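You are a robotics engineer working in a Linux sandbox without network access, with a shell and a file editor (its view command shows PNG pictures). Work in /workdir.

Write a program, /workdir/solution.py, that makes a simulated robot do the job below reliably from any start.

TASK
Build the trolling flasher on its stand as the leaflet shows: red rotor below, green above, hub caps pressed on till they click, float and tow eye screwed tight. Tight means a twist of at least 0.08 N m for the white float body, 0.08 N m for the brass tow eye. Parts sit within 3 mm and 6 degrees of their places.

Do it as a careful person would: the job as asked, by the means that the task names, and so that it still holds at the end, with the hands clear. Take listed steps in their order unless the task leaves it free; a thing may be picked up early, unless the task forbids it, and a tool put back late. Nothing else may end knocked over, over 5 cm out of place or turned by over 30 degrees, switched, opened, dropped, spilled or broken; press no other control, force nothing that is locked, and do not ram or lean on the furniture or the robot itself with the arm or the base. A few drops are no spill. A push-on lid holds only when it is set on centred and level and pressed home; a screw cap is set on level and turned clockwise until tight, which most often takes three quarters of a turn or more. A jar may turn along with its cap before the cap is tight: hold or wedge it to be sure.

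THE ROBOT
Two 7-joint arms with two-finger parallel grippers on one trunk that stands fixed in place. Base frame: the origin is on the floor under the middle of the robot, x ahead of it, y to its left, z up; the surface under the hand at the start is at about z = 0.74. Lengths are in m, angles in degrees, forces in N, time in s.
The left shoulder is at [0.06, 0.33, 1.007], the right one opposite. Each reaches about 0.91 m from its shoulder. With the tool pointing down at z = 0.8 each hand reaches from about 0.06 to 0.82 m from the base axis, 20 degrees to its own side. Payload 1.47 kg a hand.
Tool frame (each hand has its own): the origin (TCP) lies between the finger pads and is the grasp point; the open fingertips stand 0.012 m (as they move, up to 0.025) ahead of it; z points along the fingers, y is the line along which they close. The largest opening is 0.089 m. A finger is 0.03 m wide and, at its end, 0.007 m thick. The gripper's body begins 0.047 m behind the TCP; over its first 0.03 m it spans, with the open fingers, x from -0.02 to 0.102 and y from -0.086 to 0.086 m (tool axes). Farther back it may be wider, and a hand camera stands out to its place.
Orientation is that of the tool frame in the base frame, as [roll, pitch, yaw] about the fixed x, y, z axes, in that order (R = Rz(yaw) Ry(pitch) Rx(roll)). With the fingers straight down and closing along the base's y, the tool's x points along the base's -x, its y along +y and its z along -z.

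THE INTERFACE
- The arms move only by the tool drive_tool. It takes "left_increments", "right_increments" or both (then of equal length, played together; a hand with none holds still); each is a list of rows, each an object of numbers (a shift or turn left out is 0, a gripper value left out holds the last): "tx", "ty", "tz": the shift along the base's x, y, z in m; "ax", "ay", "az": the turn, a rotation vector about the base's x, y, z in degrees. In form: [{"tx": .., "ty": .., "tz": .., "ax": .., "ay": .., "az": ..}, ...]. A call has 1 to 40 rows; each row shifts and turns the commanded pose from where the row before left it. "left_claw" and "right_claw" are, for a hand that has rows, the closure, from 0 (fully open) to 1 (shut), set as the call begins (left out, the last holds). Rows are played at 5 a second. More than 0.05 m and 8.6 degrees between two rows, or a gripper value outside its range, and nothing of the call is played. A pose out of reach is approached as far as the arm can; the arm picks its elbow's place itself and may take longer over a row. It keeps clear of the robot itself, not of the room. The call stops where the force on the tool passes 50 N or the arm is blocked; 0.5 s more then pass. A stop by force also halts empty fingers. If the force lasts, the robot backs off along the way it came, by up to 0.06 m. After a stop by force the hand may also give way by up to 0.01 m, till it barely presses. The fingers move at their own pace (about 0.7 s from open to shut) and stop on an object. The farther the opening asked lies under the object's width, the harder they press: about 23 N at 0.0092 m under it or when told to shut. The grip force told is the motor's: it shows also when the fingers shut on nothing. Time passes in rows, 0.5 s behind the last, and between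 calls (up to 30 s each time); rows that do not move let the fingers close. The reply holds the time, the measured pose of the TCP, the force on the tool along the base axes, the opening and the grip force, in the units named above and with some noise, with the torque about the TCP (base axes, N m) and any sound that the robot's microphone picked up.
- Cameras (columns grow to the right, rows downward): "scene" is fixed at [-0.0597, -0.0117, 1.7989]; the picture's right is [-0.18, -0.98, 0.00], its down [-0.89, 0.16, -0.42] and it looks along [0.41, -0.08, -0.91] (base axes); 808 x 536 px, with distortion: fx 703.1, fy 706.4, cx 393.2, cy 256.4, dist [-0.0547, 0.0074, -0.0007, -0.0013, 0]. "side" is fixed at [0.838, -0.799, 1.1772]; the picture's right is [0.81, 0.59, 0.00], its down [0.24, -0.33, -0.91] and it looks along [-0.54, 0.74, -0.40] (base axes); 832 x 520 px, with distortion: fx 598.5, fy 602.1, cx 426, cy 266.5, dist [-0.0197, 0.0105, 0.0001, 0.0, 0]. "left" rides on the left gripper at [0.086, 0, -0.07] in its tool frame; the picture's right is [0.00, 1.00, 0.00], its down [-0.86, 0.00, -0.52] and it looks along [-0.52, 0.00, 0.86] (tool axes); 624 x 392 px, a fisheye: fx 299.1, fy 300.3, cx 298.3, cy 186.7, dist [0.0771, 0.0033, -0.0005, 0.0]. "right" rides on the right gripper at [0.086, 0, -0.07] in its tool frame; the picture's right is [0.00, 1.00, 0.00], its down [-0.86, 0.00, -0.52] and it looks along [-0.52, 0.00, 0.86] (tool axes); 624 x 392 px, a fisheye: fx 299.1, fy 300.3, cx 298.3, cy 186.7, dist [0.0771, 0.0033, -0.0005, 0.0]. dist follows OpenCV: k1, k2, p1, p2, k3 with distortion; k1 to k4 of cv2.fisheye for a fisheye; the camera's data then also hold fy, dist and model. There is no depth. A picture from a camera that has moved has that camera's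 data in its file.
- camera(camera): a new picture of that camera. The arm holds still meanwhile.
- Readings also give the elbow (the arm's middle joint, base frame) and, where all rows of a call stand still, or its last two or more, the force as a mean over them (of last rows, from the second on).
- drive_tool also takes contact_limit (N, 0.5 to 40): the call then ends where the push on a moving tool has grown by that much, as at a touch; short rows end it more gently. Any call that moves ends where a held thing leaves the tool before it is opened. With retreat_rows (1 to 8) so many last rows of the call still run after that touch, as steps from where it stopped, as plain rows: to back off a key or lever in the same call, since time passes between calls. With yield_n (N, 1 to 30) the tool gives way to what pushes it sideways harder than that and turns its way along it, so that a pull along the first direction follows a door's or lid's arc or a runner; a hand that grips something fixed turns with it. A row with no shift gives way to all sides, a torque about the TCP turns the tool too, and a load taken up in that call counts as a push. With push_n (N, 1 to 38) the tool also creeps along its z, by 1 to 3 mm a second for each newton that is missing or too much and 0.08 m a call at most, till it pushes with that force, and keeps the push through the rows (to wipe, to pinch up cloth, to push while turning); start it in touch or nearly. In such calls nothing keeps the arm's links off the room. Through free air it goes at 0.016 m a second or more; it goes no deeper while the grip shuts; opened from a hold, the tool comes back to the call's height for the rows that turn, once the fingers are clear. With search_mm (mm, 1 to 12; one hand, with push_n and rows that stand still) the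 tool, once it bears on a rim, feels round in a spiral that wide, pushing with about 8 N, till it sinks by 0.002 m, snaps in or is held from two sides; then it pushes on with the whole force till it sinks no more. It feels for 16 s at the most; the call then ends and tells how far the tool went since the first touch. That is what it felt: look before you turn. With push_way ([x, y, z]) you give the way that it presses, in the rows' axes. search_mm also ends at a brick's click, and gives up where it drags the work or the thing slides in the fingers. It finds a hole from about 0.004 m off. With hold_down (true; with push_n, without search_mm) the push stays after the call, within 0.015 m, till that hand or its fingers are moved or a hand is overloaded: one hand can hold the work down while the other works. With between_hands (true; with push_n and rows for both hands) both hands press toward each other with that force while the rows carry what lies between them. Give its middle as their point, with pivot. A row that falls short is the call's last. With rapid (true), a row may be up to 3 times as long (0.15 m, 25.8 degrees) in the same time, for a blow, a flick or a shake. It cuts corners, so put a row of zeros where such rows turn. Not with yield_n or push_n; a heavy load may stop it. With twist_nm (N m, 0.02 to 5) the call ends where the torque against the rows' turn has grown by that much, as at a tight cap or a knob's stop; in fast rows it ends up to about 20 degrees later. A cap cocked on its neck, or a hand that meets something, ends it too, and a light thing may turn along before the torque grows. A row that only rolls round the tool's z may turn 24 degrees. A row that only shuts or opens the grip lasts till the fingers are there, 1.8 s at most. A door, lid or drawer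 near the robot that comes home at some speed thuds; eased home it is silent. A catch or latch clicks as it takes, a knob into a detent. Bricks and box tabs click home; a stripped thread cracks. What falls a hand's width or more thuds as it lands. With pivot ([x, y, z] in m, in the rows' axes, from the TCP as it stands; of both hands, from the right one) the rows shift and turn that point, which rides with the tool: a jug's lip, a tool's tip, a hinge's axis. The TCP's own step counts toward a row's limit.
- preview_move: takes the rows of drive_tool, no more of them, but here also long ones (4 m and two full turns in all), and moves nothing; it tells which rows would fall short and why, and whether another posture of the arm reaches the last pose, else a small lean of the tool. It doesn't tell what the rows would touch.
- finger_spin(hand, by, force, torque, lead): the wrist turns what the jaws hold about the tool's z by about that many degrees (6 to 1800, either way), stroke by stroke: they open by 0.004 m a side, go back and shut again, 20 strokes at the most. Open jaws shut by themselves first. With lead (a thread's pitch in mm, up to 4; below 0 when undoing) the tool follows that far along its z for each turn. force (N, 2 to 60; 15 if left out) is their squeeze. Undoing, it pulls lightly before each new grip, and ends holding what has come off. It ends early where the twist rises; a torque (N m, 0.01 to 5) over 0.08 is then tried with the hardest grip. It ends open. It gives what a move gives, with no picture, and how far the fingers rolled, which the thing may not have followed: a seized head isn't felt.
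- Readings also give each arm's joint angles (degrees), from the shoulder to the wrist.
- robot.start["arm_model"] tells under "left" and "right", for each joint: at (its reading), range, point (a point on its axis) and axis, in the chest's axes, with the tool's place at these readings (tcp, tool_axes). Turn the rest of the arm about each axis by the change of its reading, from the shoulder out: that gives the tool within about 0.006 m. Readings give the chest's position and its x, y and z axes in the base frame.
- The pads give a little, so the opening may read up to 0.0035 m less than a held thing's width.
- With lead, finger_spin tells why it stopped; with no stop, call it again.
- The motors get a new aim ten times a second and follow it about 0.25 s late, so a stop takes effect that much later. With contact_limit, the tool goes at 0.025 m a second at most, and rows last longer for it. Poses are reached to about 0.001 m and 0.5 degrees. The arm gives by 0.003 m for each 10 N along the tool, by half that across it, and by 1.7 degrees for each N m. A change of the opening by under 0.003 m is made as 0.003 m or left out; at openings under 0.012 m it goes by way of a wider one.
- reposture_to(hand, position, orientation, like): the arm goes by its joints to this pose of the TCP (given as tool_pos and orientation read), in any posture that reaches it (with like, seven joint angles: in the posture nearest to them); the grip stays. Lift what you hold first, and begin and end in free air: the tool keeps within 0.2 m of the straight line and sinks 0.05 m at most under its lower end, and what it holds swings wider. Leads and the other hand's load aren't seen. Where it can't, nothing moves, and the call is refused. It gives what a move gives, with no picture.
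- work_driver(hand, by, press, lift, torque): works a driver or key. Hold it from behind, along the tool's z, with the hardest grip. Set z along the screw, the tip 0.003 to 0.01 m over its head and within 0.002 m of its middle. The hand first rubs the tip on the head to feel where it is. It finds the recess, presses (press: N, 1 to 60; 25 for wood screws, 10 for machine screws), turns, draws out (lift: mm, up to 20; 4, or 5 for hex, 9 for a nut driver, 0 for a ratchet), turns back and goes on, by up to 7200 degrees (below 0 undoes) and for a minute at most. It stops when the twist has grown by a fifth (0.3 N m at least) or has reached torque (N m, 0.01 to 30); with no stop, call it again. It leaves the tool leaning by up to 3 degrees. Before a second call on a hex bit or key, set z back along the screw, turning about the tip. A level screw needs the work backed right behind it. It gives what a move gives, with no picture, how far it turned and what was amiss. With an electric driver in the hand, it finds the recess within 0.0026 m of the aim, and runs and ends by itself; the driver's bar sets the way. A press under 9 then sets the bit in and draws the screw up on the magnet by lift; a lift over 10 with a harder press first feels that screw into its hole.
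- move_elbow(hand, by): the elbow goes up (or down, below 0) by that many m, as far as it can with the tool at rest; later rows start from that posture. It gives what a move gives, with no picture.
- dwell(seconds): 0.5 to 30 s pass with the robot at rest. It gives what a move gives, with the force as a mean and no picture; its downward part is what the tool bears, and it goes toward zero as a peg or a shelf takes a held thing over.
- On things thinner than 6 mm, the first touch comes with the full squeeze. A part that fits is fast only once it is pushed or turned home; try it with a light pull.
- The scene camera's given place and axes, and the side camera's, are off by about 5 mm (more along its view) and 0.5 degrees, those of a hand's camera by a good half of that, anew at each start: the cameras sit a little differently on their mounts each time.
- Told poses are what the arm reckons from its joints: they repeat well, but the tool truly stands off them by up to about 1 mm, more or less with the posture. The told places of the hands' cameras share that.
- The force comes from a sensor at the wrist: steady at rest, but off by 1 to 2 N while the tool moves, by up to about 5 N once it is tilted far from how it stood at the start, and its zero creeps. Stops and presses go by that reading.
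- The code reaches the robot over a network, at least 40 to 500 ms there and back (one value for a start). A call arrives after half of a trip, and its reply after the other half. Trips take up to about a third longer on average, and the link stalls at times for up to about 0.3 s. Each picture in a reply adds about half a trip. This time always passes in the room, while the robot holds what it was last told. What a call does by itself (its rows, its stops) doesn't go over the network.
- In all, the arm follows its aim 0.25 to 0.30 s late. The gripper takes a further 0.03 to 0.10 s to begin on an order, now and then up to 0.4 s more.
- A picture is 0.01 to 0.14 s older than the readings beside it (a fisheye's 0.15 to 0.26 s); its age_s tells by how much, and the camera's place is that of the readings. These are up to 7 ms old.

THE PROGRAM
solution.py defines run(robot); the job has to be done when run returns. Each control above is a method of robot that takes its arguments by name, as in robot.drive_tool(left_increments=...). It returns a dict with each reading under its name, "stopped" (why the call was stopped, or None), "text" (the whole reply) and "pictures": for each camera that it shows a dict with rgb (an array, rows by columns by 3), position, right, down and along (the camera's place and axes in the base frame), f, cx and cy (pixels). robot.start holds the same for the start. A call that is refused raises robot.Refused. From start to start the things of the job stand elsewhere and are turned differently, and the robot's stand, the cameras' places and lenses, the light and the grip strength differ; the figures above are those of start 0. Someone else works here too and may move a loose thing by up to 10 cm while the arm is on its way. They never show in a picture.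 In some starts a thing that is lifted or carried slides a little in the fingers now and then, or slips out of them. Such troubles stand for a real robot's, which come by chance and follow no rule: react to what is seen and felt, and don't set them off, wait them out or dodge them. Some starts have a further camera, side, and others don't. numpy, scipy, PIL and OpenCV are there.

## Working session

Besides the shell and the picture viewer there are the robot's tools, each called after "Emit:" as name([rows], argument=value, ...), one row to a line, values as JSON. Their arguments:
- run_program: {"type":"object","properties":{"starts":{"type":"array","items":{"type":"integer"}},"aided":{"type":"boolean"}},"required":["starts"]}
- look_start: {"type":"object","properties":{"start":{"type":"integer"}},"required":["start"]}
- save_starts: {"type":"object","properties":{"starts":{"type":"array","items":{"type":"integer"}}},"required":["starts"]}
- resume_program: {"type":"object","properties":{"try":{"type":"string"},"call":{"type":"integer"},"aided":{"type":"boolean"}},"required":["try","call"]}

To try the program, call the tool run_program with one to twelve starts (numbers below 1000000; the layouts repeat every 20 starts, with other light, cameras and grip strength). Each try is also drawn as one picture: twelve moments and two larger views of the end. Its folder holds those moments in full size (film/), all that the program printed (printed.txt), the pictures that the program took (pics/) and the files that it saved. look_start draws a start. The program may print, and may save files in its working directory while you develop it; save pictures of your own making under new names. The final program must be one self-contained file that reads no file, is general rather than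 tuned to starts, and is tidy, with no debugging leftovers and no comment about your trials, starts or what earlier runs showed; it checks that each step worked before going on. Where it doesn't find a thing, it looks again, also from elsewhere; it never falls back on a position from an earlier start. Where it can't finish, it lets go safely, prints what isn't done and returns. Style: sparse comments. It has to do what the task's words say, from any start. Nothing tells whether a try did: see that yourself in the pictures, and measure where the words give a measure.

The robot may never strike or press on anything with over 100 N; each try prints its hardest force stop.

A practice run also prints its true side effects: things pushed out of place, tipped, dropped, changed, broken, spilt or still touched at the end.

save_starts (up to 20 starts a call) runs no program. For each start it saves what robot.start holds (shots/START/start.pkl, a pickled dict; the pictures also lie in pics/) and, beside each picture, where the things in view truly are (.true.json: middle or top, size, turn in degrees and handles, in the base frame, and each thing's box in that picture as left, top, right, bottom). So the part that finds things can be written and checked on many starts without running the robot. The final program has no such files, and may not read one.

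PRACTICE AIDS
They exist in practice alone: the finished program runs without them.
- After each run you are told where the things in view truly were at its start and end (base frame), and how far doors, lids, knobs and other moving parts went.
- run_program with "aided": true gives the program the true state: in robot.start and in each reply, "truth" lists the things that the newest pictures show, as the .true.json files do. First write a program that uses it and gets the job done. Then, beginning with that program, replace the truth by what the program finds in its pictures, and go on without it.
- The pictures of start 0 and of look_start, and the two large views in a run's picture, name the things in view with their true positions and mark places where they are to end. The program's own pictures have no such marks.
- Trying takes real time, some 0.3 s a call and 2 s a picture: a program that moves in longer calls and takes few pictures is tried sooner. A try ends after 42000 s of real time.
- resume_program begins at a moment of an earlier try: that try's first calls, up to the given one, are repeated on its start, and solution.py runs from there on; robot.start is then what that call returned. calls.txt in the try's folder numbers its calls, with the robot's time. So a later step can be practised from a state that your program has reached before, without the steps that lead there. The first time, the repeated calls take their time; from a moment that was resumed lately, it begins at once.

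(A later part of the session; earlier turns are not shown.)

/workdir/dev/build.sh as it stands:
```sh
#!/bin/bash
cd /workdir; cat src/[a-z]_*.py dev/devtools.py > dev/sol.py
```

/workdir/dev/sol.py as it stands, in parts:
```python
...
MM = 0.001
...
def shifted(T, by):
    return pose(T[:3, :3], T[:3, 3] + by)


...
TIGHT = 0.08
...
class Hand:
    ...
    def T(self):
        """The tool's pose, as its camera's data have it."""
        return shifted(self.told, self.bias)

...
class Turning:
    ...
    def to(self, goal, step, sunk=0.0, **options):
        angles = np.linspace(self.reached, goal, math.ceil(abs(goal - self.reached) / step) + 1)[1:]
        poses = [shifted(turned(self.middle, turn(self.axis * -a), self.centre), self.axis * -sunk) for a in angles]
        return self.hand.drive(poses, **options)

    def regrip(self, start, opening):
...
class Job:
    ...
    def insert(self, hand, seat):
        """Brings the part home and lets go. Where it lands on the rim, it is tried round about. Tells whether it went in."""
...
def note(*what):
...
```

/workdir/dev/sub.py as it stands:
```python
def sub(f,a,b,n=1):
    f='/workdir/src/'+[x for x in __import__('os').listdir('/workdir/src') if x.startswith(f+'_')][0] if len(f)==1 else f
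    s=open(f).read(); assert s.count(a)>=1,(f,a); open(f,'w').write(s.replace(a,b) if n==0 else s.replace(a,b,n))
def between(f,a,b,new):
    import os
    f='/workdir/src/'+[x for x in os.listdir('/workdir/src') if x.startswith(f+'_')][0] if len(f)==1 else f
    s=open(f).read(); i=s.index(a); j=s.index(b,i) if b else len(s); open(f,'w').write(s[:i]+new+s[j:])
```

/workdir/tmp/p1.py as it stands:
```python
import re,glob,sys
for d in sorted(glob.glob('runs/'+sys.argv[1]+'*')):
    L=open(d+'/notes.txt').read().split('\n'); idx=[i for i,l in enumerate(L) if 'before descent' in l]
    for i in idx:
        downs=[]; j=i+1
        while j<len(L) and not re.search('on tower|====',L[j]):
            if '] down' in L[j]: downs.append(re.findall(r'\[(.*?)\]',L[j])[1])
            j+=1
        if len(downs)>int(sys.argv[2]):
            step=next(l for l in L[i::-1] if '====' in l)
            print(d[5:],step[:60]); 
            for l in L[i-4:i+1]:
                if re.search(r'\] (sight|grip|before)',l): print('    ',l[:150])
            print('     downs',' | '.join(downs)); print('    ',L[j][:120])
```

```bash
cd /workdir; cat src/j_plan.py
```

```text
# ------------------------------------------------------------------ grasps

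# Room (mm a side) between pads and part before a grip, and on letting go.
GAPE, LEEWAY = 2.5, 2.5
STANDOFF, LIFT = 0.05, 0.022


def face(x=(0, 0), y=(0, 0), z=(0, 0)):
    return box(*[np.linspace(a, b, int((b - a) / 1.2) + 1) for a, b in (x, y, z)])


def pinches(kind):
    """Ways to squeeze a part: closing direction, width, points between the pads, step between grasps, and a cost.

    The part can be set on from those that cost less than 0.5.
    """
    if kind.sort == 'keel':
        return [(Y, 12, face(x=(-18, 18), z=(0, 32)), 4, 0), (X, 36, face(y=(-6, 6), z=(0, 32)), 4, 0.3),
                (X, 5, face(z=(34, 86)), 5, 1), (Y, 5, face(z=(34, 86)), 5, 1)]
    if kind.sort == 'bead':
        return [(Y, 14.8, face(z=(1.5, 10.5)), 2, 0), (Z, 12, lathe((5, 6), sides=12), 3, 0.7)]
    if kind.sort == 'hub':
        return [(turn(Z * a) @ Y, *pinch) for a in range(0, 90, 15)
                for pinch in ((15, face(z=(11.5, 24)), 3, 0), (56, face(z=(0, 11.5)), 3, 0.3))]
    if kind.sort == 'cap':
        return [(Y, 17.4, face(z=(1.5, 10.3)), 1.5, 0), (Y, 47, face(z=(-2, 3.5)), 3, 1)]
    if kind.sort == 'float':
        return [(Y, 5, face(z=(46, 110)), 6, 0), (Y, 30, face(z=(15, 35)), 4, 0.5), (Y, 16, face(z=(0, 7.4)), 3, 0.7)]
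    if kind.sort == 'eye':
        return [(Y, 4, face(x=(-10, 10), z=(13, 28)), 3, 0),
                (X, 26, face(y=(-2, 2), z=(13, 19)), 3, 1), (Z, 29.7, face(x=(-6, 6), y=(-2, 2), z=(14.85, 14.85)), 3, 1.2),
                *[(turn(Z * a) @ X, 14, face(z=(0, 7.5)), 1.5, 0.5) for a in range(0, 180, 30)]]
    pitch = turn(X * (30 if kind.colour == RED else -30))
    return [(Y, 12, face(x=(-7.5, 11), z=(0, 11)), 2, 0),
            (pitch @ Z, 1, face(x=(22, 62), y=(-12, 12))[::3] @ pitch.T + [0, 0, 5.5], 6, 0.7),
            (Y, 8, face(x=(-4, 4), z=(-9, 0)), 3, 0.5), (X, 8, face(y=(-4, 4), z=(-9, 0)), 3, 0.5)]


def pad_places(faces, cloud, width, step):
    """Where the pads' ends may lie (x and z of the tool's axes, in which the points are given), with a cost for each."""
    reach = int((np.ptp(faces[:, 0]) / 2 + 13) / step)
    x = (faces[:, 0].min() + faces[:, 0].max()) / 2 + step * np.arange(-reach, reach + 1)
    z = np.arange(faces[:, 2].min() + 3.5, faces[:, 2].max() + 3.7 + step, min(step * 0.7, 4))
    grid = len(z), len(x)
    x, z = (a.reshape(-1, 1) for a in np.meshgrid(x, z))
    weight = np.clip(np.minimum(14.7 - np.abs(faces[:, 0] - x), 19.4 - np.abs(faces[:, 2] - z + 20.6)) / 2.5, 0, 1)
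    share = weight / (weight.sum(1, keepdims=True) + 1e-9)
    middle = share @ faces
    spread = np.sqrt(np.maximum(share @ (faces ** 2).sum(1) - (middle ** 2).sum(1), 0)) * weight.max(1)
    out, aside, ahead = np.abs(cloud[:, 1] - faces[0, 1]) - width / 2, np.abs(cloud[:, 0] - x), cloud[:, 2] - z
    finger = np.maximum(np.maximum(aside - 15, ahead), out - GAPE - np.where(ahead < -9, 14, 7.2))
    palm = np.maximum(aside - 32, ahead + finger_tip(width) + 47) - 3
    spare = np.minimum(np.where(out > 0.4, finger, 9), palm).min(1)
    cost = 2.5 / (spread + 0.01) + 0.015 * np.abs(middle[:, 0] - x[:, 0]) + 0.25 * np.maximum(0, 3 - spare)
    cost = np.where((spread > 1.3) & (spare > 1), cost, 99).reshape(grid)
    shallower = np.minimum.accumulate(np.vstack([np.full(grid[1], 99), cost[:-1]]))
    return np.c_[x, z, cost.ravel()][(cost < shallower - 0.02).ravel()]


class Grasps:
    """Poses of the tool in a part's frame. Those of one family differ only by a shift."""

    def __init__(self, rows):
        self.T, self.width, self.cost, self.sets, family = (np.array(column) for column in zip(*rows))
        _, self.first, self.family = np.unique(family, return_index=True, return_inverse=True)

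    def fingers(self, gape):
        """Points on the fingers' ends, in the part's frame."""
        x, side, out, z = np.array([*itertools.product((-14, 0, 14), (-1, 1), (0, 7.2 + gape), (0,)),
                                    *itertools.product((-15, 15), (-1, 1), (5,), (-9, -20))]).T
        tips = np.array([finger_tip(w) for w in self.width])[:, None]
        local = np.stack(np.broadcast_arrays(x, side * (self.width[:, None] / 2 + out), tips + z), -1) * MM
        return local @ self.T[:, :3, :3].transpose(0, 2, 1) + self.T[:, None, :3, 3]


@functools.cache
def grasps_of(kind):
    cloud = np.vstack([kind.shape.cloud, kind.shape.edge[kind.shape.sharp]]) / MM
    rows, families = [], itertools.count(0, 2)
    for closing, width, faces, step, extra in pinches(kind):
        for a in range(0, 360, 10 if kind.sort == 'vane' and not extra else 15):
            R = turn(closing * a) @ frame(closing, -Z if abs(closing[2]) < 0.8 else X)[:3, :3]
            family, y = next(families), faces[0] @ R[:, 1]
            for x, z, cost in pad_places(faces @ R, cloud @ R, width, step):
                T = pose(R, R @ [x, y, z - finger_tip(width)] * MM)
                straight = a == 0 and abs(x) < 0.1
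                sets = extra < 0.5 and (straight or kind.sort not in ('cap', 'float', 'eye'))
                rows += [(T @ pose(turn(Z * 180 * k)), width, cost + extra, sets, family + k) for k in (0, 1)]
    return Grasps(rows)


def rough_grasps(kind, T):
    """Grasps from above on whatever sticks out farthest. They only serve to move a part into the open."""
    rows = []
    for yaw in range(0, 360, 10):
        R = (inv(T) @ pointing_down(yaw, Z))[:3, :3]
        cloud, core = kind.shape.cloud @ R / MM, kind.core @ R / MM
        for x, tip in itertools.product(core[0] + np.arange(-16, 17, 4), cloud[:, 2].max() - np.array([1.2, 3, 6, 13.5])):
            inside = cloud[(np.abs(cloud[:, 0] - x) < 15) & (cloud[:, 2] < tip)]
            if len(inside) > 5 and cloud[:, 2].min() > tip - 60:
                low, high = inside[:, 1].min(), inside[:, 1].max()
                these, those = (inside[np.abs(inside[:, 1] - y) < 1][:, ::2] for y in (low, high))
                askew = np.linalg.norm(these[:, None] - those, axis=2).min() / (high - low + 1)
                if askew < 0.5 and high - low < 70:
                    G = pose(R, R @ [x, (low + high) / 2, tip - finger_tip(high - low)] * MM)
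                    rim = min(min(tip - side[:, 1].min(), 15 - np.abs(side[:, 0] - x).min()) for side in (these, those))
                    lever = abs((these[:, 0].mean() + those[:, 0].mean()) / 2 - core[0])
                    rows.append((G, high - low, 8 * askew + 5 / (rim + 0.5) + lever / 10, False, yaw))
    return Grasps(rows) if rows else grasps_of(kind)


def rests(kind, up, spots, drop, space):
    """Free poses of a part that hangs with `up` upward a little over the spots."""
    turns = [turn(Z * yaw) @ swing(up, Z) for yaw in range(0, 360, 30)]
    height = drop - ((kind.shape.vertices - kind.shape.middle) @ up).min()
    poses = [pose(R, spot + Z * height - R @ kind.shape.middle) for spot in spots for R in turns]
    return np.array([T for T in poses if space.of_bodies([(kind.shape, T)], 0.002) > 0.5 * MM])


def twins(kind, T):
    """The poses in which a part looks just as it does in this one."""
    poses = [T @ pose(turn(Z * a)) for a in range(0, 360, kind.spin or 15)]
    if kind.sort == 'bead':
        poses += [S @ pose(turn(X * 180), Z * 12 * MM) for S in poses]
    return np.array(poses)


def unspun(kind, T, before):
    """A round part's new pose, without the turn about its axis that no picture can show."""
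    return T if kind.spin else pose(swing(before[:3, 2], T[:3, 2]) @ before[:3, :3], T[:3, 3])


def cheapest(bounds, exact, tries=400):
    """The best of exact(i), a tuple that begins with a cost no less than bounds[i], or None."""
    best = None
    for i in np.argsort(bounds, kind='stable')[:tries]:
        if bounds[i] >= (best[0] - 0.15 if best else np.inf):
            break
        found = exact(i)
        if found and (not best or found[0] < best[0]):
            best = found
    return best


def crowding(clear):
    return np.where(clear > 0.7 * MM, 0.35 * np.maximum(0, 3.5 - clear / MM), np.inf)


class Holds:
    """How well a hand can take a part at one of some places, or set it on there, with each grasp."""

    def __init__(self, hand, grasps, places, space, setting):
        self.hand, self.grasps, self.places, self.space, self.setting = hand, grasps, places, space, setting
        self.gape = LEEWAY if setting else GAPE
        tools = places[:, None] @ grasps.T[grasps.first]
        lean = np.degrees(np.arccos(np.clip(-tools[..., 2, 2], -1, 1)))
        tried = (lean < 78) & (np.bincount(grasps.family, grasps.sets) >= setting)
        self.q, cost = np.zeros((*lean.shape, 7)), np.full(lean.shape, np.inf)
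        if tried.any():
            self.q[tried], cost[tried] = hand.chain.solve(tools[tried])
        cost += 6 * np.maximum(0, (space.room.stand[1, 3] - tools[..., 1, 3] + 0.2 * tools[..., 1, 2]) * hand.side)
        for T in () if setting else hand.tried:
            cost += 1.2 * ((tools[..., :3, :3] * T[:3, :3]).sum((2, 3)) > 2.85)
        self.loose = np.where(grasps.sets >= setting, (cost + (lean / 50) ** 2)[:, grasps.family], np.inf)
        self.bounds, self.fingers = self.loose.copy(), grasps.fingers(self.gape)
        for bounds, T in zip(self.bounds, places):
            ok = np.isfinite(bounds)
            if ok.any():
                bounds[ok] += crowding(space.of_points(apply(T, self.fingers[ok])).min(1))
        self.bound, self.known = self.bounds.min(0), {}

    def check(self, place, g):
        T, q = self.places[place] @ self.grasps.T[g], self.q[place, self.grasps.family[g]]
        opening = self.grasps.width[g] + 2 * self.gape
        near = self.space.of_bodies(gripper(T, self.grasps.width[g])[:1], 0.004)
        way = Z if self.setting else -T[:3, 2]
        for shift in (0 * Z, 0.012 * way, 0.028 * way, STANDOFF * way, LIFT * Z):
            if near > 0.7 * MM:
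                stance = Stance(self.hand.chain, shifted(T, shift), q, opening)
                near = min(near, self.space.of_bodies(stance.bodies[1:], 0.008) - 0.003,
                           self.space.of_arms(stance, 0.004), self.space.of_bodies(stance.bodies[:1], 0.004))
        if near > 0.7 * MM and self.hand.chain.goes_on(q, shifted(T, 1.1 * STANDOFF * way)):
            return max(self.bounds[place, g], self.loose[place, g] + crowding(near)), self.places[place]

    def exact(self, g):
        """Cost and place for one grasp, or None."""
        if g not in self.known:
            self.known[g] = cheapest(self.bounds[:, g], lambda place: self.check(place, g))
        return self.known[g]


def taking_over(G, width, ends, only=None):
    """Cost and grasp for a hand that takes a part over from the grasp G and then sets it on."""
    grasps, giver = ends.grasps, gripper(G, width + 2 * LEEWAY)
    spread = np.degrees(np.arccos(np.clip(grasps.T[:, :3, 2] @ G[:3, 2], -1, 1)))
    loose = np.where((spread > 55) & (spread < 145), grasps.cost + ((spread - 90) / 45) ** 2, np.inf)
    bounds = loose + ends.bound
    ok = np.flatnonzero(np.isfinite(bounds))
    if len(ok):
        points = apply(inv(G), ends.fingers[ok].reshape(-1, 3))
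        bounds[ok] += crowding(giver[0][0].distance(points).reshape(len(ok), -1).min(1) - MM)

    def exact(g):
        near, opening = 0.005, grasps.width[g] + 2 * GAPE
        for a, b in ((0, 0), (0.012, 0), (0, 0.012), (0.03, 0), (0, 0.03)):
            if near > 1.7 * MM:
                these, those = gripper(backed(G, a), width + 2 * LEEWAY), gripper(backed(grasps.T[g], b), opening)
                near = min(apart(these[:1], those[:1], near), apart(these[1:], those, 0.009) - 0.004,
                           apart(these[:1], those[1:], 0.009) - 0.004)
        end = near > 1.7 * MM and ends.exact(g)
        return end and (max(bounds[g], loose[g] + end[0] + crowding(near - MM)), g)

    return cheapest(bounds, exact, 25) if only is None else exact(only) or None


# Who takes a part with which grasp, the part's pose for that, and what for: to 'set' it on, 'pass' it on or 'move' it.
Pick = collections.namedtuple('Pick', 'cost hand grasps g place purpose')


def plan_pick(starts, purpose, bounds, onward, limit=np.inf):
    """The cheapest Pick, or None. onward(hand, g) costs what follows, at no less than bounds(hand)."""
    best = None
    for hand, start in starts.items():
        def exact(g):
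            first = start.exact(g)
            last = first and onward(hand, g)
            return last and Pick(start.grasps.cost[g] + first[0] + last[0], hand, start.grasps, g, first[1], purpose)

        least = start.grasps.cost + start.bound + bounds(hand)
        found = cheapest(np.where(least < limit, least, np.inf), exact, 4000 if purpose == 'move' else 400)
        if found and found.cost < limit:
            best, limit = found, found.cost
    return best


def plan_fetch(starts, ends):
    """How to pick a part up so that this hand, or after it the other, can set it on."""
    def passed(hand, g):
        found = taking_over(ends[hand].grasps.T[g], ends[hand].grasps.width[g], ends[hand.other])
        return found and (found[0] + 2,)

    direct = plan_pick(starts, 'set', lambda hand: ends[hand].bound, lambda hand, g: ends[hand].exact(g))
    return plan_pick(starts, 'pass', lambda hand: (ends[hand].grasps.cost + ends[hand.other].bound).min() + 2.6, passed,
                     direct.cost if direct else np.inf) or direct


# The grasp and the stroke (degrees) to turn a built part with. The float's rod has to pass the gripper's housing.
WRENCHES = {sort: (Grasps([(T, width, 0, False, 0)]), span) for sort, T, width, span in (
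    ('float', pointing_down(0, Z * 0.025) @ pose(turn(Y * -30)) @ pose(None, [0.003, 0, -0.014]), 30, 60),
    ('eye', pointing_down(0, Z * (14 + finger_tip(4)) * MM), 4, 180))}


def plan_stroke(hand, part, space):
    """The cost of the best stroke with which the hand can turn a built part, and its poses and postures."""
    grasp, span = WRENCHES[part.kind.sort]
    holds = Holds(hand, grasp, np.array([part.T @ pose(turn(Z * -a)) for a in range(0, 360, 15)]), space, False)
    costs = np.array([(np.isfinite(bound) and holds.check(k, 0) or [np.inf])[0] for k, (bound,) in enumerate(holds.bounds)])
    strokes = (np.arange(0, 360, part.kind.spin or 15)[:, None] + np.arange(0, span + 1, 15)) % 360 // 15
    q = holds.q[:, 0]
    costs = np.where(np.abs(np.diff(q[strokes], axis=1)).max((1, 2)) < 35, costs[strokes].max(1), np.inf)
    return costs.min(), [(holds.places[k] @ grasp.T[0], q[k]) for k in strokes[costs.argmin()]]


def plan_meeting(giver, G, width, space):
    """Where in the air the other hand can take the giver's part with the grasp G: the part's pose, or None."""
    taker, own = giver.other, inv(giver.grip)
    local = frame(own[:3, 2] - G[:3, 2], own[:3, 2] + G[:3, 2], (own[:3, 3] + G[:3, 3]) / 2)
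    across, centre = -Y * giver.side, space.room.stand[:3, 3]
    places, bounds = [], []
    for x, y, z, yaw, pitch in itertools.product((-0.1, 0), (-0.24, -0.16, 0.16, 0.24), (0.09, 0.14, 0.2, 0.27),
                                                 (-30, 0, 30), (-25, 0)):
        spot = np.array([np.mean([T[0, 3] for _, T in space.room.trays]) + 0.03 + x, centre[1] + y, TABLE + z])
        R = turn(Z * yaw) @ turn(Y * pitch)
        places.append(frame(R @ across, R @ -Z, spot) @ inv(local))
        bounds.append(5 * z + 2 * norm(spot - giver.T[:3, 3]))
    places = np.array(places)
    (qa, first), (qb, second) = giver.chain.solve(places @ own), taker.chain.solve(places @ G)

    def exact(i):
        held = giver.stance(places[i] @ own, qa[i])
        stances = [held, Stance(giver.chain, backed(places[i] @ own, STANDOFF), qa[i], giver.opening + 2 * LEEWAY),
                   Stance(taker.chain, places[i] @ G, qb[i], width + 2 * GAPE),
                   Stance(taker.chain, backed(places[i] @ G, STANDOFF), qb[i], OPEN)]
        if (all(space.clearance(stance, 0.02) > 0.018 for stance in stances)
                and Space(space.room, [], [held]).of_arms(stances[2], 0.01) > 0.005
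                and giver.chain.goes_on(qa[i], backed(places[i] @ own, 1.2 * STANDOFF))
                and taker.chain.goes_on(qb[i], backed(places[i] @ G, 1.2 * STANDOFF))):
            return bounds[i], places[i]

    bounds = bounds + first + second
    found = cheapest(bounds, exact)
    return found and found[1]


def outlooks():
    """Tool poses whose camera looks at the origin, each with the camera's direction from there and a cost."""
    rows = []
    for yaw, rise, far, roll, off in itertools.product(range(0, 360, 15), (12, 22, 35, 50, 65), (0.15, 0.18, 0.22, 0.28),
                                                       (-50, 0, 50), (-20, -5, 10)):
        R = turn(Z * yaw) @ turn(Y * rise)
        T = frame(R @ Z, R @ X, R @ X * -far) @ pose(turn(Z * roll) @ turn(X * off)) @ inv(MOUNT)
        rows.append((T, R @ -X, (far - 0.15) * 14 + (angle(T[:3, 2], -Z) / 75) ** 2))
    return [np.array(column) for column in zip(*rows)]


OUTLOOKS, OUTLOOK_SIDES, OUTLOOK_COSTS = outlooks()
OUTERMOST = np.vstack([box((-15, 15), (-50, 50), (12,)), box((0,), (-80, 80), (-45,)), box((-22, 32), (-53, 53), (-47, -110)),
                       box((-57, 104), (0,), (-85,))]) * MM


def plan_look(hand, points, space, bodies, banned=(), side=None, apart_by=80, rise=40):
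    """A pose from which the hand's camera shows the points past the bodies, from `apart_by` degrees off a side."""
    centre = points.mean(0)
    poses = np.concatenate([OUTLOOKS, [shifted(hand.T, -centre)]])
    poses[:, :3, 3] += centre
    camera = hand.T @ MOUNT
    far, aim = norm(camera[:3, 3] - centre), angle(camera[:3, 2], centre - camera[:3, 3])
    sides = np.vstack([OUTLOOK_SIDES, unit(camera[:3, 3] - centre)])
    bounds = np.r_[OUTLOOK_COSTS, (far - 0.15) * 14 if aim < 24 else np.inf]
    bounds += ((np.degrees(np.arcsin(sides[:, 2])) - rise) / 35) ** 2
    if side is not None:
        bounds += ((np.degrees(np.arccos(np.clip(sides @ unit(side), -1, 1))) - apart_by) / (0.45 * apart_by)) ** 2
    bounds += 12 * np.maximum(0, 0.1 - (poses[:, :3, 3] - 0.1 * poses[:, :3, 2] - space.room.stand[:3, 3])[:, 1] * hand.side)
    bounds += np.abs(hand.chain.roll(poses) - hand.chain.roll(hand.T)) / 300
    for T in banned:
        bounds[(np.linalg.norm(poses[:, :3, 3] - T[:3, 3], axis=1) < 0.04) & (poses[:, :3, 2] @ T[:3, 2] > 0.93)] = np.inf
    tried = np.flatnonzero(bounds < bounds.min() + 6)
    around = Space(space.room, space.bodies + [body for other in space.others for body in other.bodies[1:]])
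    corners = OUTERMOST @ poses[tried, :3, :3].transpose(0, 2, 1) + poses[tried, None, :3, 3]
    bounds[tried[around.of_points(corners, 0.02).min(1) < 0.018]] = np.inf
    bounds += 2 * np.maximum(0, poses[:, :2, 2] @ unit(hand.chain.shoulder - centre)[:2])
    tried = np.argsort(bounds)[:300]
    q, cost = hand.chain.solve(poses[tried])

    def exact(i):
        T = poses[tried[i]]
        eye = apply(T, MOUNT[:3, 3])
        if space.clearance(hand.stance(T, q[i], OPEN), 0.014) > 0.012:
            hidden = np.any([shape.hides(apply(inv(S), eye), apply(inv(S), points), -4 * MM)
                             for shape, S in bodies + gripper(T, OPEN)[:1]], 0)
            return bounds[tried[i]] + cost[i] + 3 * hidden.mean(), T

    found = cheapest(bounds[tried] + cost, exact, 150)
    return found and found[1]
```

```bash
cd /workdir; for r in runs/015_start104 runs/015_start113 runs/014_start101; do echo == $r; grep -E "stroke|wrench|pulled" $r/notes.txt | sed 's/ c[0-9]*\]/]/' | awk '{if($3=="stroke") printf "(%s %s %s) ", $4,$5,$6; else printf "\n%s %s %s %s\n",$3,$4,$5,$6}'; echo; done; python tmp/p1.py 015 4 | cut -c1-330
```

```text
== runs/015_start104

pulled 90.0 -0.2 

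pulled 90.0 -2.8 
(3.7 90.0 0.0) (3.2 90.0 0.01) (2.7 90.0 0.01) (2.2 90.0 0.02) (1.7 90.0 0.01) (1.2 90.0 0.02) (0.7 90.0 0.02) (0.2 90.0 0.01) 
wrench right 0.46 [24.12
(5 -24.25 -0.11) (5 -19.25 0.06) (5 -14.25 0.11) (5 -9.25 0.13) (5 -4.25 0.42) 
pulled 90.0 0.4 

pulled 90.0 0.2 

pulled 90.0 0.4 

pulled 90.0 -3.5 
(5.5 90.0 0.02) (5.0 90.0 0.02) (4.5 90.0 0.03) (4.0 90.0 0.02) (3.5 90.0 0.02) (3.0 90.0 0.02) (2.5 90.0 0.03) (2.0 39.96 -0.07) (2.0 44.96 0.11) (2.0 49.96 0.13) 
== runs/015_start113

pulled 90.0 -2.5 
(3.7 90.0 0.02) (3.2 90.0 -0.0) (2.7 90.0 0.03) (2.2 90.0 0.01) (1.7 90.0 0.01) (1.2 90.0 0.01) (0.7 90.0 0.01) (0.2 90.0 0.03) 
wrench right 0.47 [31.23
(5 -22.05 -0.06) (5 -17.05 0.11) (5 -12.05 0.16) 
pulled 90.0 -3.5 
(5.5 90.0 0.02) (5.0 90.0 0.01) (4.5 90.0 0.01) (4.0 90.0 0.02) (3.5 90.0 0.02) (3.0 90.0 0.02) (2.5 90.0 0.01) (2.0 -14.59 -0.05) (2.0 -9.59 0.1) (2.0 -4.59 0.14) 
== runs/014_start101

pulled 90.0 -2.8 
(3.7 90.0 0.01) (3.2 90.0 0.01) (2.7 90.0 0.03) (2.2 90.0 0.01) (1.7 90.0 0.02) (1.2 90.0 0.01) (0.7 90.0 0.0) (0.2 90.0 0.01) 
wrench left 0.48 [
(5 -23.65 -0.03) (5 -18.65 0.12) (5 -13.65 0.12) (5 -8.65 0.17) 
pulled 90.0 -3.5 
(5.5 90.0 0.0) (5.0 90.0 0.0) (4.5 90.0 0.03) (4.0 90.0 0.01) (3.5 90.0 0.02) (3.0 90.0 0.0) (2.5 90.0 0.04) (2.0 -14.49 -0.08) (2.0 -9.49 0.11) (2.0 -4.49 0.14) 
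015_start107 [62 t111 c35] ======== step 1 bead ['left']
     [69 t122 c36] sight [ 0.42 -0.92 0.53] [-0.64 -0.57 -0.57] apart [0.91 0.88 0.05] 0.89 0.61
     [69 t122 c36] grip left [ 0.64 0.4 -0.27] [-0.03 -8.64 -0. ] judge 0.93 0.5 opening 13.9
     [70 t124 c36] before descent [ 0.34 -0.82 59.16] entry 55.0 lean 8.04 -0.1
     downs -0.36 -0.56 55.35 |  0.6 1.1 55.29 | -0.81 0.31 55.16 |  1.02 -0.56 55.37 | -0.06 2.22 55.19 | -1.06 -1.08 49.25
     [85 t144 c36] on tower bead [0.4 0. 0.36] [ 0.16 -1.44 6.49] 0.89 0.74
015_start113 [141 t214 c47] ======== step 4 red vane ['left']
     [146 t220 c47] sight [-2.77 -0.41 0.49] [0.18 0.59 0.04] apart [3.23 1.32 1.77] 0.96 0.71
     [146 t220 c47] grip left [ 0.5 -0.12 -0.9 ] [-1.5 -0.15 0.65] judge 0.84 0.61 opening 12.0
     [147 t221 c48] before descent [ 0.35 -0.6 13.91] entry 10.0 lean 19.34 -0.5
     downs -0.05 0.73 8.52 | 0.9 0.09 8.41 | -0.36 1.86 8.52 | -1.99 -1.07 8.53 | 1.71 1.06 8.6  | -2.59 1.48 -0.45
     [162 t241 c48] on tower red vane [-0.78 1.82 -0.28] [-0.12 0.57 0.21] 0.95 0.7
015_start113 [614 t954 c124] ======== step 16 bead ['right']
     [618 t958 c125] sight [-0.18 0.44 1.88] [ 0.09 0.08 -1.9 ] apart [-0.93 -0.38 -1.98] 0.95 0.68
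     [618 t958 c125] grip right [-1.81 0.02 1.06] [ 0.45 -0.7 -0. ] judge 0.83 0.53 opening 14.9
     [619 t960 c125] before descent [-0.2 -0.42 24.19] entry 20.1 lean 0.86 -0.4
     downs -0.36 -0.68 17.59 |  0.42 -0.25 17.49 | -1.67 0.26 17.69 |  0.41 -1.78 17.69 |  0.23 1.09 17.29 | -2.25 -1.49 17.39 |  1.64 -0.78 17.39 | -2.25 2.12 17.29 | -0.86 -3.52 17.49 |  1.46 1.82 17.19 | -3.33 0.18 -2.1 
     [644 t999 c125] on tower bead [0.46 0.5 0.59] [-1.8 -0.9 -0.65] 0.95 0.63
```

```bash
cd /workdir; ls runs/015_start113/show_06[14]* runs/015_start113/show_014*; python - <<'E'
import cv2,glob,numpy as np
f=[glob.glob('runs/015_start113/show_0618*aim*')[0],glob.glob('runs/015_start113/show_0644*')[0],glob.glob('runs/015_start113/show_0146*aim*')[0]]
im=np.vstack([cv2.resize(cv2.imread(x),None,fx=1.4,fy=1.4) for x in f[:2]]); cv2.imwrite('tmp/m.jpg',im)
E
cat src/e_fit.py; cat src/k_tower.py
```

```text
runs/015_start113/show_0146_020_aim_red_vane.jpg
runs/015_start113/show_0610_076_last_look.jpg
runs/015_start113/show_0618_077_aim_bead.jpg
runs/015_start113/show_0644_078_placed_bead.jpg

def refine(shape, T, views, reaches=(6, 4, 3, 2, 2), slack=(20, 20, 20, 40, 40, 40), axes=None, play=0.0,
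           pivot=None, inner=0.6):
    """Moves the pose until the shape's edges lie on those of the pictures.

    `slack` is how far (mm, degrees) it may be off, along and about `axes`;
    `play` is how far (mm) the cameras may disagree with each other.
    """
    start, count = T, len(views)
    pivot = shape.middle if pivot is None else pivot
    A = np.kron(np.eye(2), np.eye(3) if axes is None else axes)
    prior = A @ np.diag(1 / (np.array(slack) * np.repeat([MM, np.pi / 180], 3)) ** 2) @ A.T
    offsets = np.zeros((count, 3))
    for reach in reaches:
        middle = apply(T, pivot)
        rows, misses, weights = [], [], []
        for k, view in enumerate(views):
            line = Outline(view, shape, shifted(T, offsets[k]))
            if len(line.uv) < 4:
                continue
            (line.search if reach > 6 else line.measure)(reach)
            side = line.side @ T[:3, :3].T
            J = np.zeros((len(side), 6 + 3 * count))
            J[:, :3] = J[:, 6 + 3 * k:9 + 3 * k] = side
            J[:, 3:6] = np.cross(apply(T, line.points) - middle, side)
            rows.append(J * line.scale[:, None])
            misses.append(line.offset)
            weights.append(line.weight * line.strength * np.where(line.outer, 1.0, inner))
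        if not rows:
            break
        J, miss, weight = np.vstack(rows), np.concatenate(misses), np.concatenate(weights)
        P = np.eye(6 + 3 * count) / (max(play, 1e-3) * MM) ** 2
        P[:6, :6] = prior
        away = np.r_[middle - apply(start, pivot), np.radians(turn_of(T @ inv(start))), offsets.ravel()]
        x = np.zeros(len(P))
        for width in (0.6, 0.3, 0.2):
            w = weight / (1 + ((miss - J @ x) / (width * reach)) ** 2) ** 2 / 0.8 ** 2
            x = np.linalg.solve((J.T * w) @ J + P, (J.T * w) @ miss - P @ away)
        T = shifted(turned(T, turn(np.degrees(x[3:6])), middle), x[:3])
        offsets += x[6:].reshape(-1, 3)
    return T, offsets


MOUNT = pose(Rotation.from_euler('xyz', [-31.14, 0, 90], degrees=True).as_matrix(), [0.0863, 0, -0.0705])
KNUCKLES = Shape([(box((-20, 20), (-90, 90), (-47, -21)), GREY)], spacing=20)


def calibrate(views, opening):
    """Where a hand's camera truly sits in the tool frame, from the open fingers in its pictures."""
    view = copy.copy(views[0])
    view.signal = sum(v.signal for v in views) / len(views)
    view.T, view.hands, view.blockers = MOUNT, [], [(KNUCKLES, np.eye(4))]
    fingers = finger_shape(opening)
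    line = Outline(view, fingers, np.eye(4))
    points, across = line.points[line.outer][::2], line.across[line.outer][::2]
    best = np.zeros(3)
    for step, probe in ((2 * MM, 4), (0.5 * MM, 1.5)):
        shifts = best + step * box(*[range(-4, 5)] * 3)
        uv = view.project(points + shifts[:, None])
        contrast = sample(view.signal, uv + probe * across)[..., 0] - sample(view.signal, uv - probe * across)[..., 0]
        best = shifts[contrast.clip(-5, 15).mean(1).argmax()]
    T = refine(fingers, pose(None, best), [view], (3, 2, 2, 1.5), (3, 3, 3, 0.25, 0.25, 0.25), pivot=view.eye, inner=0)[0]
    return inv(T) @ MOUNT



# --------------------------------------------------------------- the tower

# The leaflet's order, with the height (mm) of each part's seat above the table.
STEPS = [('keel', 16), ('bead', 48), ('red hub', 60), *[('red vane', 72)] * 4, ('red cap', 84.5), ('float', 96.7),
         ('bead', 140.7), ('green hub', 152.7), *[('green vane', 164.7)] * 4, ('green cap', 177.2), ('bead', 187.6), ('eye', 201.2)]
SCREWED = ('float', 'eye')
KEEL_ROD = Shape([(vertices / MM, colour) for vertices, colour in KEEL.solids[1:]])


def bodies_of(things):
    return [(thing.shape, thing.T) for thing in things]


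class Tower:
    """What has been built on the stand so far."""

    def __init__(self, room):
        self.room, self.parts = room, []

    @property
    def wanted(self):
        return KINDS[STEPS[len(self.parts)][0]]

    @property
    def complete(self):
        return len(self.parts) == len(STEPS)

    def needs(self, kind):
        return sum(name == kind.name for name, _ in STEPS[len(self.parts):])

    def last(self, *sorts):
        return next((part for part in reversed(self.parts) if part.kind.sort in sorts), None)

    def seats(self):
        """The poses in which the next part is at home."""
        if self.wanted.sort != 'vane':
            seat = shifted(self.room.stand, Z * STEPS[len(self.parts)][1] * MM)
            step = self.wanted.spin if self.wanted.sort in ('keel', 'hub') else 15
            return np.array([seat @ pose(turn(Z * a)) for a in range(0, 360, step)])
        holes = [T @ pose(None, [HOLE_RADIUS, 0, 0.012]) for T in twins(self.last('hub').kind, self.last('hub').T)]
        return np.array([T for T in holes if all(gap(T, part.T)[0] > 0.005 for part in self.parts)])

    def top(self):
        """The height at which the next part begins to go in."""
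        if self.wanted.sort in ('keel', 'vane'):
            return self.seats()[0, 2, 3] + (0.016 if self.wanted.sort == 'keel' else 0.01)
        shaft = self.last('keel', 'float')
        return apply(shaft.T, shaft.shape.vertices)[:, 2].max()

    def entry(self):
        return self.top() - self.seats()[0, 2, 3]

    def touches(self, point):
        return any(part.shape.distance(apply(inv(part.T), point[None]))[0] < 3 * MM for part in self.parts)

    def spins(self):
        """The angles by which the top rotor may have spun unseen: the likelier ones, then the others."""
        if not any(part.kind.sort == 'hub' for part in self.head()):
            return []
        blades = [part.T[:3, 0] for part in self.head() if part.kind.sort == 'vane']
        period = 360 if norm(sum(blades)) > 0.5 else 180 if len(blades) == 2 else 90
        return [(-36, -24, -12, 12, 24, 36), range(48, period - 47, 12)][:1 + (period > 90)]

    def head(self):
        """The topmost parts that turn as one."""
        base = self.last('float') or self.last('hub') or self.last('keel')
        return self.parts[self.parts.index(base):] if base else []

    def landmark(self, F):
        """The shape, in the frame F, by which the next seat is found, and the bodies that only stand in the way."""
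        head = self.head()
        if not head:
            return joined([(STAND, inv(F) @ self.room.stand)]), self.room.trays
        bodies = bodies_of(head) + [(KEEL_ROD, self.parts[0].T)] * (head[0].kind.sort == 'hub')
        rest = [part for part in self.parts[1:] if part not in head]
        return joined([(shape, inv(F) @ T) for shape, T in bodies]), bodies_of(rest) + [(STAND, self.room.stand)]

    def move(self, D):
        for part in self.parts:
            part.T = D @ part.T
        self.room.stand = D @ self.room.stand

    def follow(self, D):
        """Takes over how a sighting found the top of the tower shifted, and its rotor spun."""
        centre = np.r_[self.room.stand[:2, 3], self.parts[-1].T[2, 3] if self.parts else TABLE]
        for part in self.head() if self.spins() else ():
            part.T = turned(part.T, turn(Z * heading(D[:3, 0])), centre)
        self.move(pose(None, (apply(D, centre) - centre) * [1, 1, 0]))


def sits(kind, T, seat):
    """Whether a part in this pose is at home on the seat, or on the thread that leads there."""
    if kind.sort == 'bead' and T[2, 2] < 0:
        T = twins(kind, T)[-1]
    x, y, z = apply(inv(seat), T[:3, 3])
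    if kind.sort in SCREWED:
        return max(abs(z), math.hypot(x, y)) < 5 * MM
    askew = gap(T, seat)[1] if kind.sort in ('keel', 'vane') else angle(T[:3, 2], seat[:3, 2])
    return abs(z) < 2.5 * MM and math.hypot(x, y) < 3.5 * MM and (askew < 6 or kind.sort == 'bead')
```

View /workdir/tmp/m.jpg

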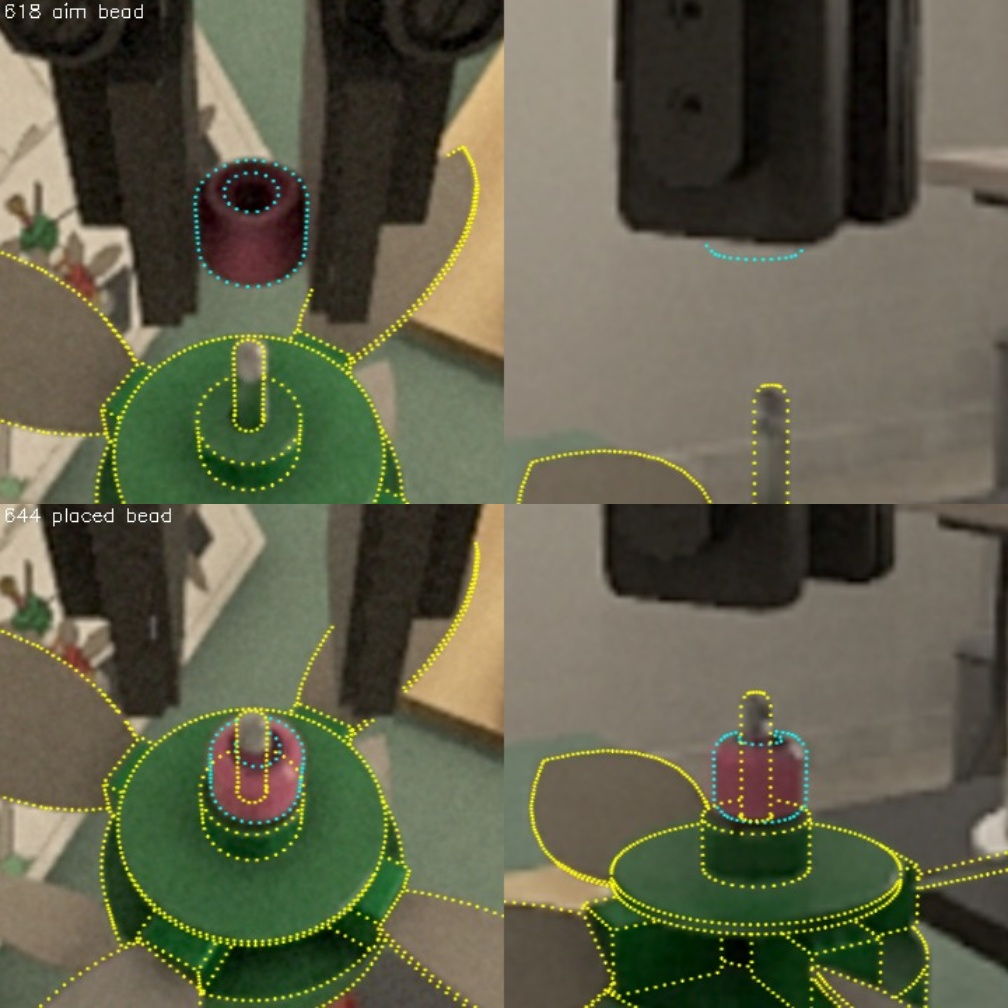

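```bash
cd /workdir; cat > tmp/ed.py <<'E'
import sys; sys.path.insert(0,'/workdir/dev')
from sub import sub,between
between('i',"        twist, stiff, stopped = 0, 0, False\n","class Rig:",'''        twist, stiff, stopped = 0, 0, False
        for _ in range(round(turns * 360 / span) + 60):
            if self.reached > span / 2 - 1:
                turns -= span / 360
                if turns < 0:
                    break
                self.middle, deeper = shifted(self.middle, self.axis * -deeper), 0
                self.regrip(-span / 2, opening)
            if stopped or twist > 0.045:
                stopped = self.to(min(self.reached + 3, span / 2), 4, 0.003, rest=3)
            else:
                stopped = self.to(span / 2, 8.4 if span > 90 else 3, 0.0015, rest=3, twist_nm=0.075)
            before, twist = twist, self.twist - self.idle
            stiff += twist > 0.045
            note('stroke', turns, self.reached, twist, self.hand.force, self.hand.opening, self.hand.T[:3, 3] / MM)
            if twist > 1.6 * TIGHT or min(before, twist) > 1.35 * TIGHT or stiff > 20:
                break
        return twist > 1.2 * TIGHT


''')
sub('l',"for k in range(14)]","for k in range(19)]")
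E
python tmp/ed.py; dev/build.sh; cat tmp/bg.sh; for w in 2 3 8 16 10 13; do echo == $w; grep -E "SETBACK|SLIP|MOVE|slip|no plan" tmp/tr_notes$w.txt | tail -14 | cut -c1-170; done
```

```text
#!/bin/bash
cd /workdir; export OMP_NUM_THREADS=1
for w in $(seq 0 19); do SLIP=0.012 SLIDE=0.03 MOVE=0.005 SEED=${1:-2} nice -n 19 timeout 1200 python dev/mock.py $w; cp tmp/mock$w/notes.txt tmp/tr_notes$w.txt; done > tmp/all_trouble.txt 2>&1
== 2
[100 t136 c20] SETBACK Lost the red vane has been moved
[128 t176 c24] SETBACK Lost the red vane is not in its place
[177 t243 c32] SETBACK Lost there is no red vane to be had
[177 t243 c32] SETBACK Lost there is no red vane to be had
[177 t243 c32] SETBACK Lost there is no red vane to be had
[177 t243 c32] SETBACK Lost there is no red vane to be had
[177 t243 c32] SETBACK Lost there is no red vane to be had
[177 t243 c32] SETBACK Lost there is no red vane to be had
[177 t243 c32] SETBACK Lost there is no red vane to be had
[177 t243 c32] SETBACK Lost there is no red vane to be had
[177 t243 c32] SETBACK Lost there is no red vane to be had
== 3
[239 t335 c42] SETBACK Lost the float slipped out of the fingers
[437 t662 c71] SETBACK Lost the green vane is not in its place
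[450 t680 c74] SETBACK Lost the fingers missed the green vane
[465 t702 c77] SETBACK Lost the fingers missed the green vane
[521 t778 c86] SETBACK Lost the green vane slipped out of the fingers
[542 t807 c90] SETBACK Lost there is no green vane to be had
[542 t807 c90] SETBACK Lost there is no green vane to be had
[542 t807 c90] SETBACK Lost there is no green vane to be had
[542 t807 c90] SETBACK Lost there is no green vane to be had
[542 t807 c91] SETBACK Lost there is no green vane to be had
[542 t807 c91] SETBACK Lost there is no green vane to be had
[542 t807 c91] SETBACK Lost there is no green vane to be had
[542 t807 c91] SETBACK Lost there is no green vane to be had
[542 t807 c91] SETBACK Lost there is no green vane to be had
== 8
[485 t737 c84] no plan
[491 t743 c86] SETBACK Lost the green vane has been moved
[496 t750 c88] no plan
[524 t788 c93] no plan
[535 t805 c94] SETBACK Setback the green vane had to be moved into the open
[600 t898 c108] SETBACK Lost there is no bead to be had
[600 t898 c110] SETBACK Lost there is no bead to be had
[600 t898 c111] SETBACK Lost there is no bead to be had
[600 t898 c113] SETBACK Lost there is no bead to be had
[600 t898 c115] SETBACK Lost there is no bead to be had
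[600 t898 c116] SETBACK Lost there is no bead to be had
[600 t898 c118] SETBACK Lost there is no bead to be had
[600 t898 c119] SETBACK Lost there is no bead to be had
[600 t898 c121] SETBACK Lost there is no bead to be had
== 16
[475 t717 c114] no plan
[475 t717 c132] SETBACK Lost there is no green vane to be had
[481 t722 c135] no plan
[481 t722 c153] SETBACK Lost there is no green vane to be had
[487 t728 c156] no plan
[487 t728 c173] SETBACK Lost there is no green vane to be had
[493 t734 c177] no plan
[493 t734 c195] SETBACK Lost there is no green vane to be had
[499 t740 c198] no plan
[499 t740 c216] SETBACK Lost there is no green vane to be had
[505 t745 c219] no plan
[505 t745 c237] SETBACK Lost there is no green vane to be had
[511 t751 c240] no plan
[511 t751 c257] SETBACK Lost there is no green vane to be had
== 10
[356 t534 c63] SETBACK Setback the green vane has slid in the fingers
[363 t544 c64] SETBACK Setback the green vane cannot be handed over as it is held
[367 t549 c68] no plan
[395 t585 c75] no plan
[421 t616 c80] no plan
[433 t635 c81] SETBACK Setback the green vane had to be moved into the open
[452 t663 c87] SETBACK Lost the green vane slipped out of the fingers
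[463 t680 c90] SETBACK Lost the green vane is not where it was
[474 t694 c94] SETBACK Lost the green vane is not where it was
[485 t707 c99] SETBACK Lost the green vane is not where it was
[496 t720 c104] SETBACK Lost the green vane is not where it was
[507 t734 c108] SETBACK Lost the green vane is not where it was
[518 t747 c113] SETBACK Lost the green vane is not where it was
[529 t760 c117] SETBACK Lost the green vane is not where it was
== 13
[269 t388 c63] no plan
[269 t388 c64] SETBACK Lost there is no red vane to be had
[273 t393 c65] SETBACK Lost the red vane is not where it was
[276 t397 c69] no plan
[276 t397 c70] SETBACK Lost there is no red vane to be had
[279 t401 c74] no plan
[279 t401 c74] SETBACK Lost there is no red vane to be had
[282 t405 c77] SETBACK Lost the red vane is not where it was
[285 t408 c80] no plan
[285 t408 c81] SETBACK Lost there is no red vane to be had
[288 t412 c84] no plan
[288 t412 c85] SETBACK Lost there is no red vane to be had
[291 t416 c88] SETBACK Lost the red vane is not where it was
[299 t425 c93] SETBACK Lost the red vane has been moved
```

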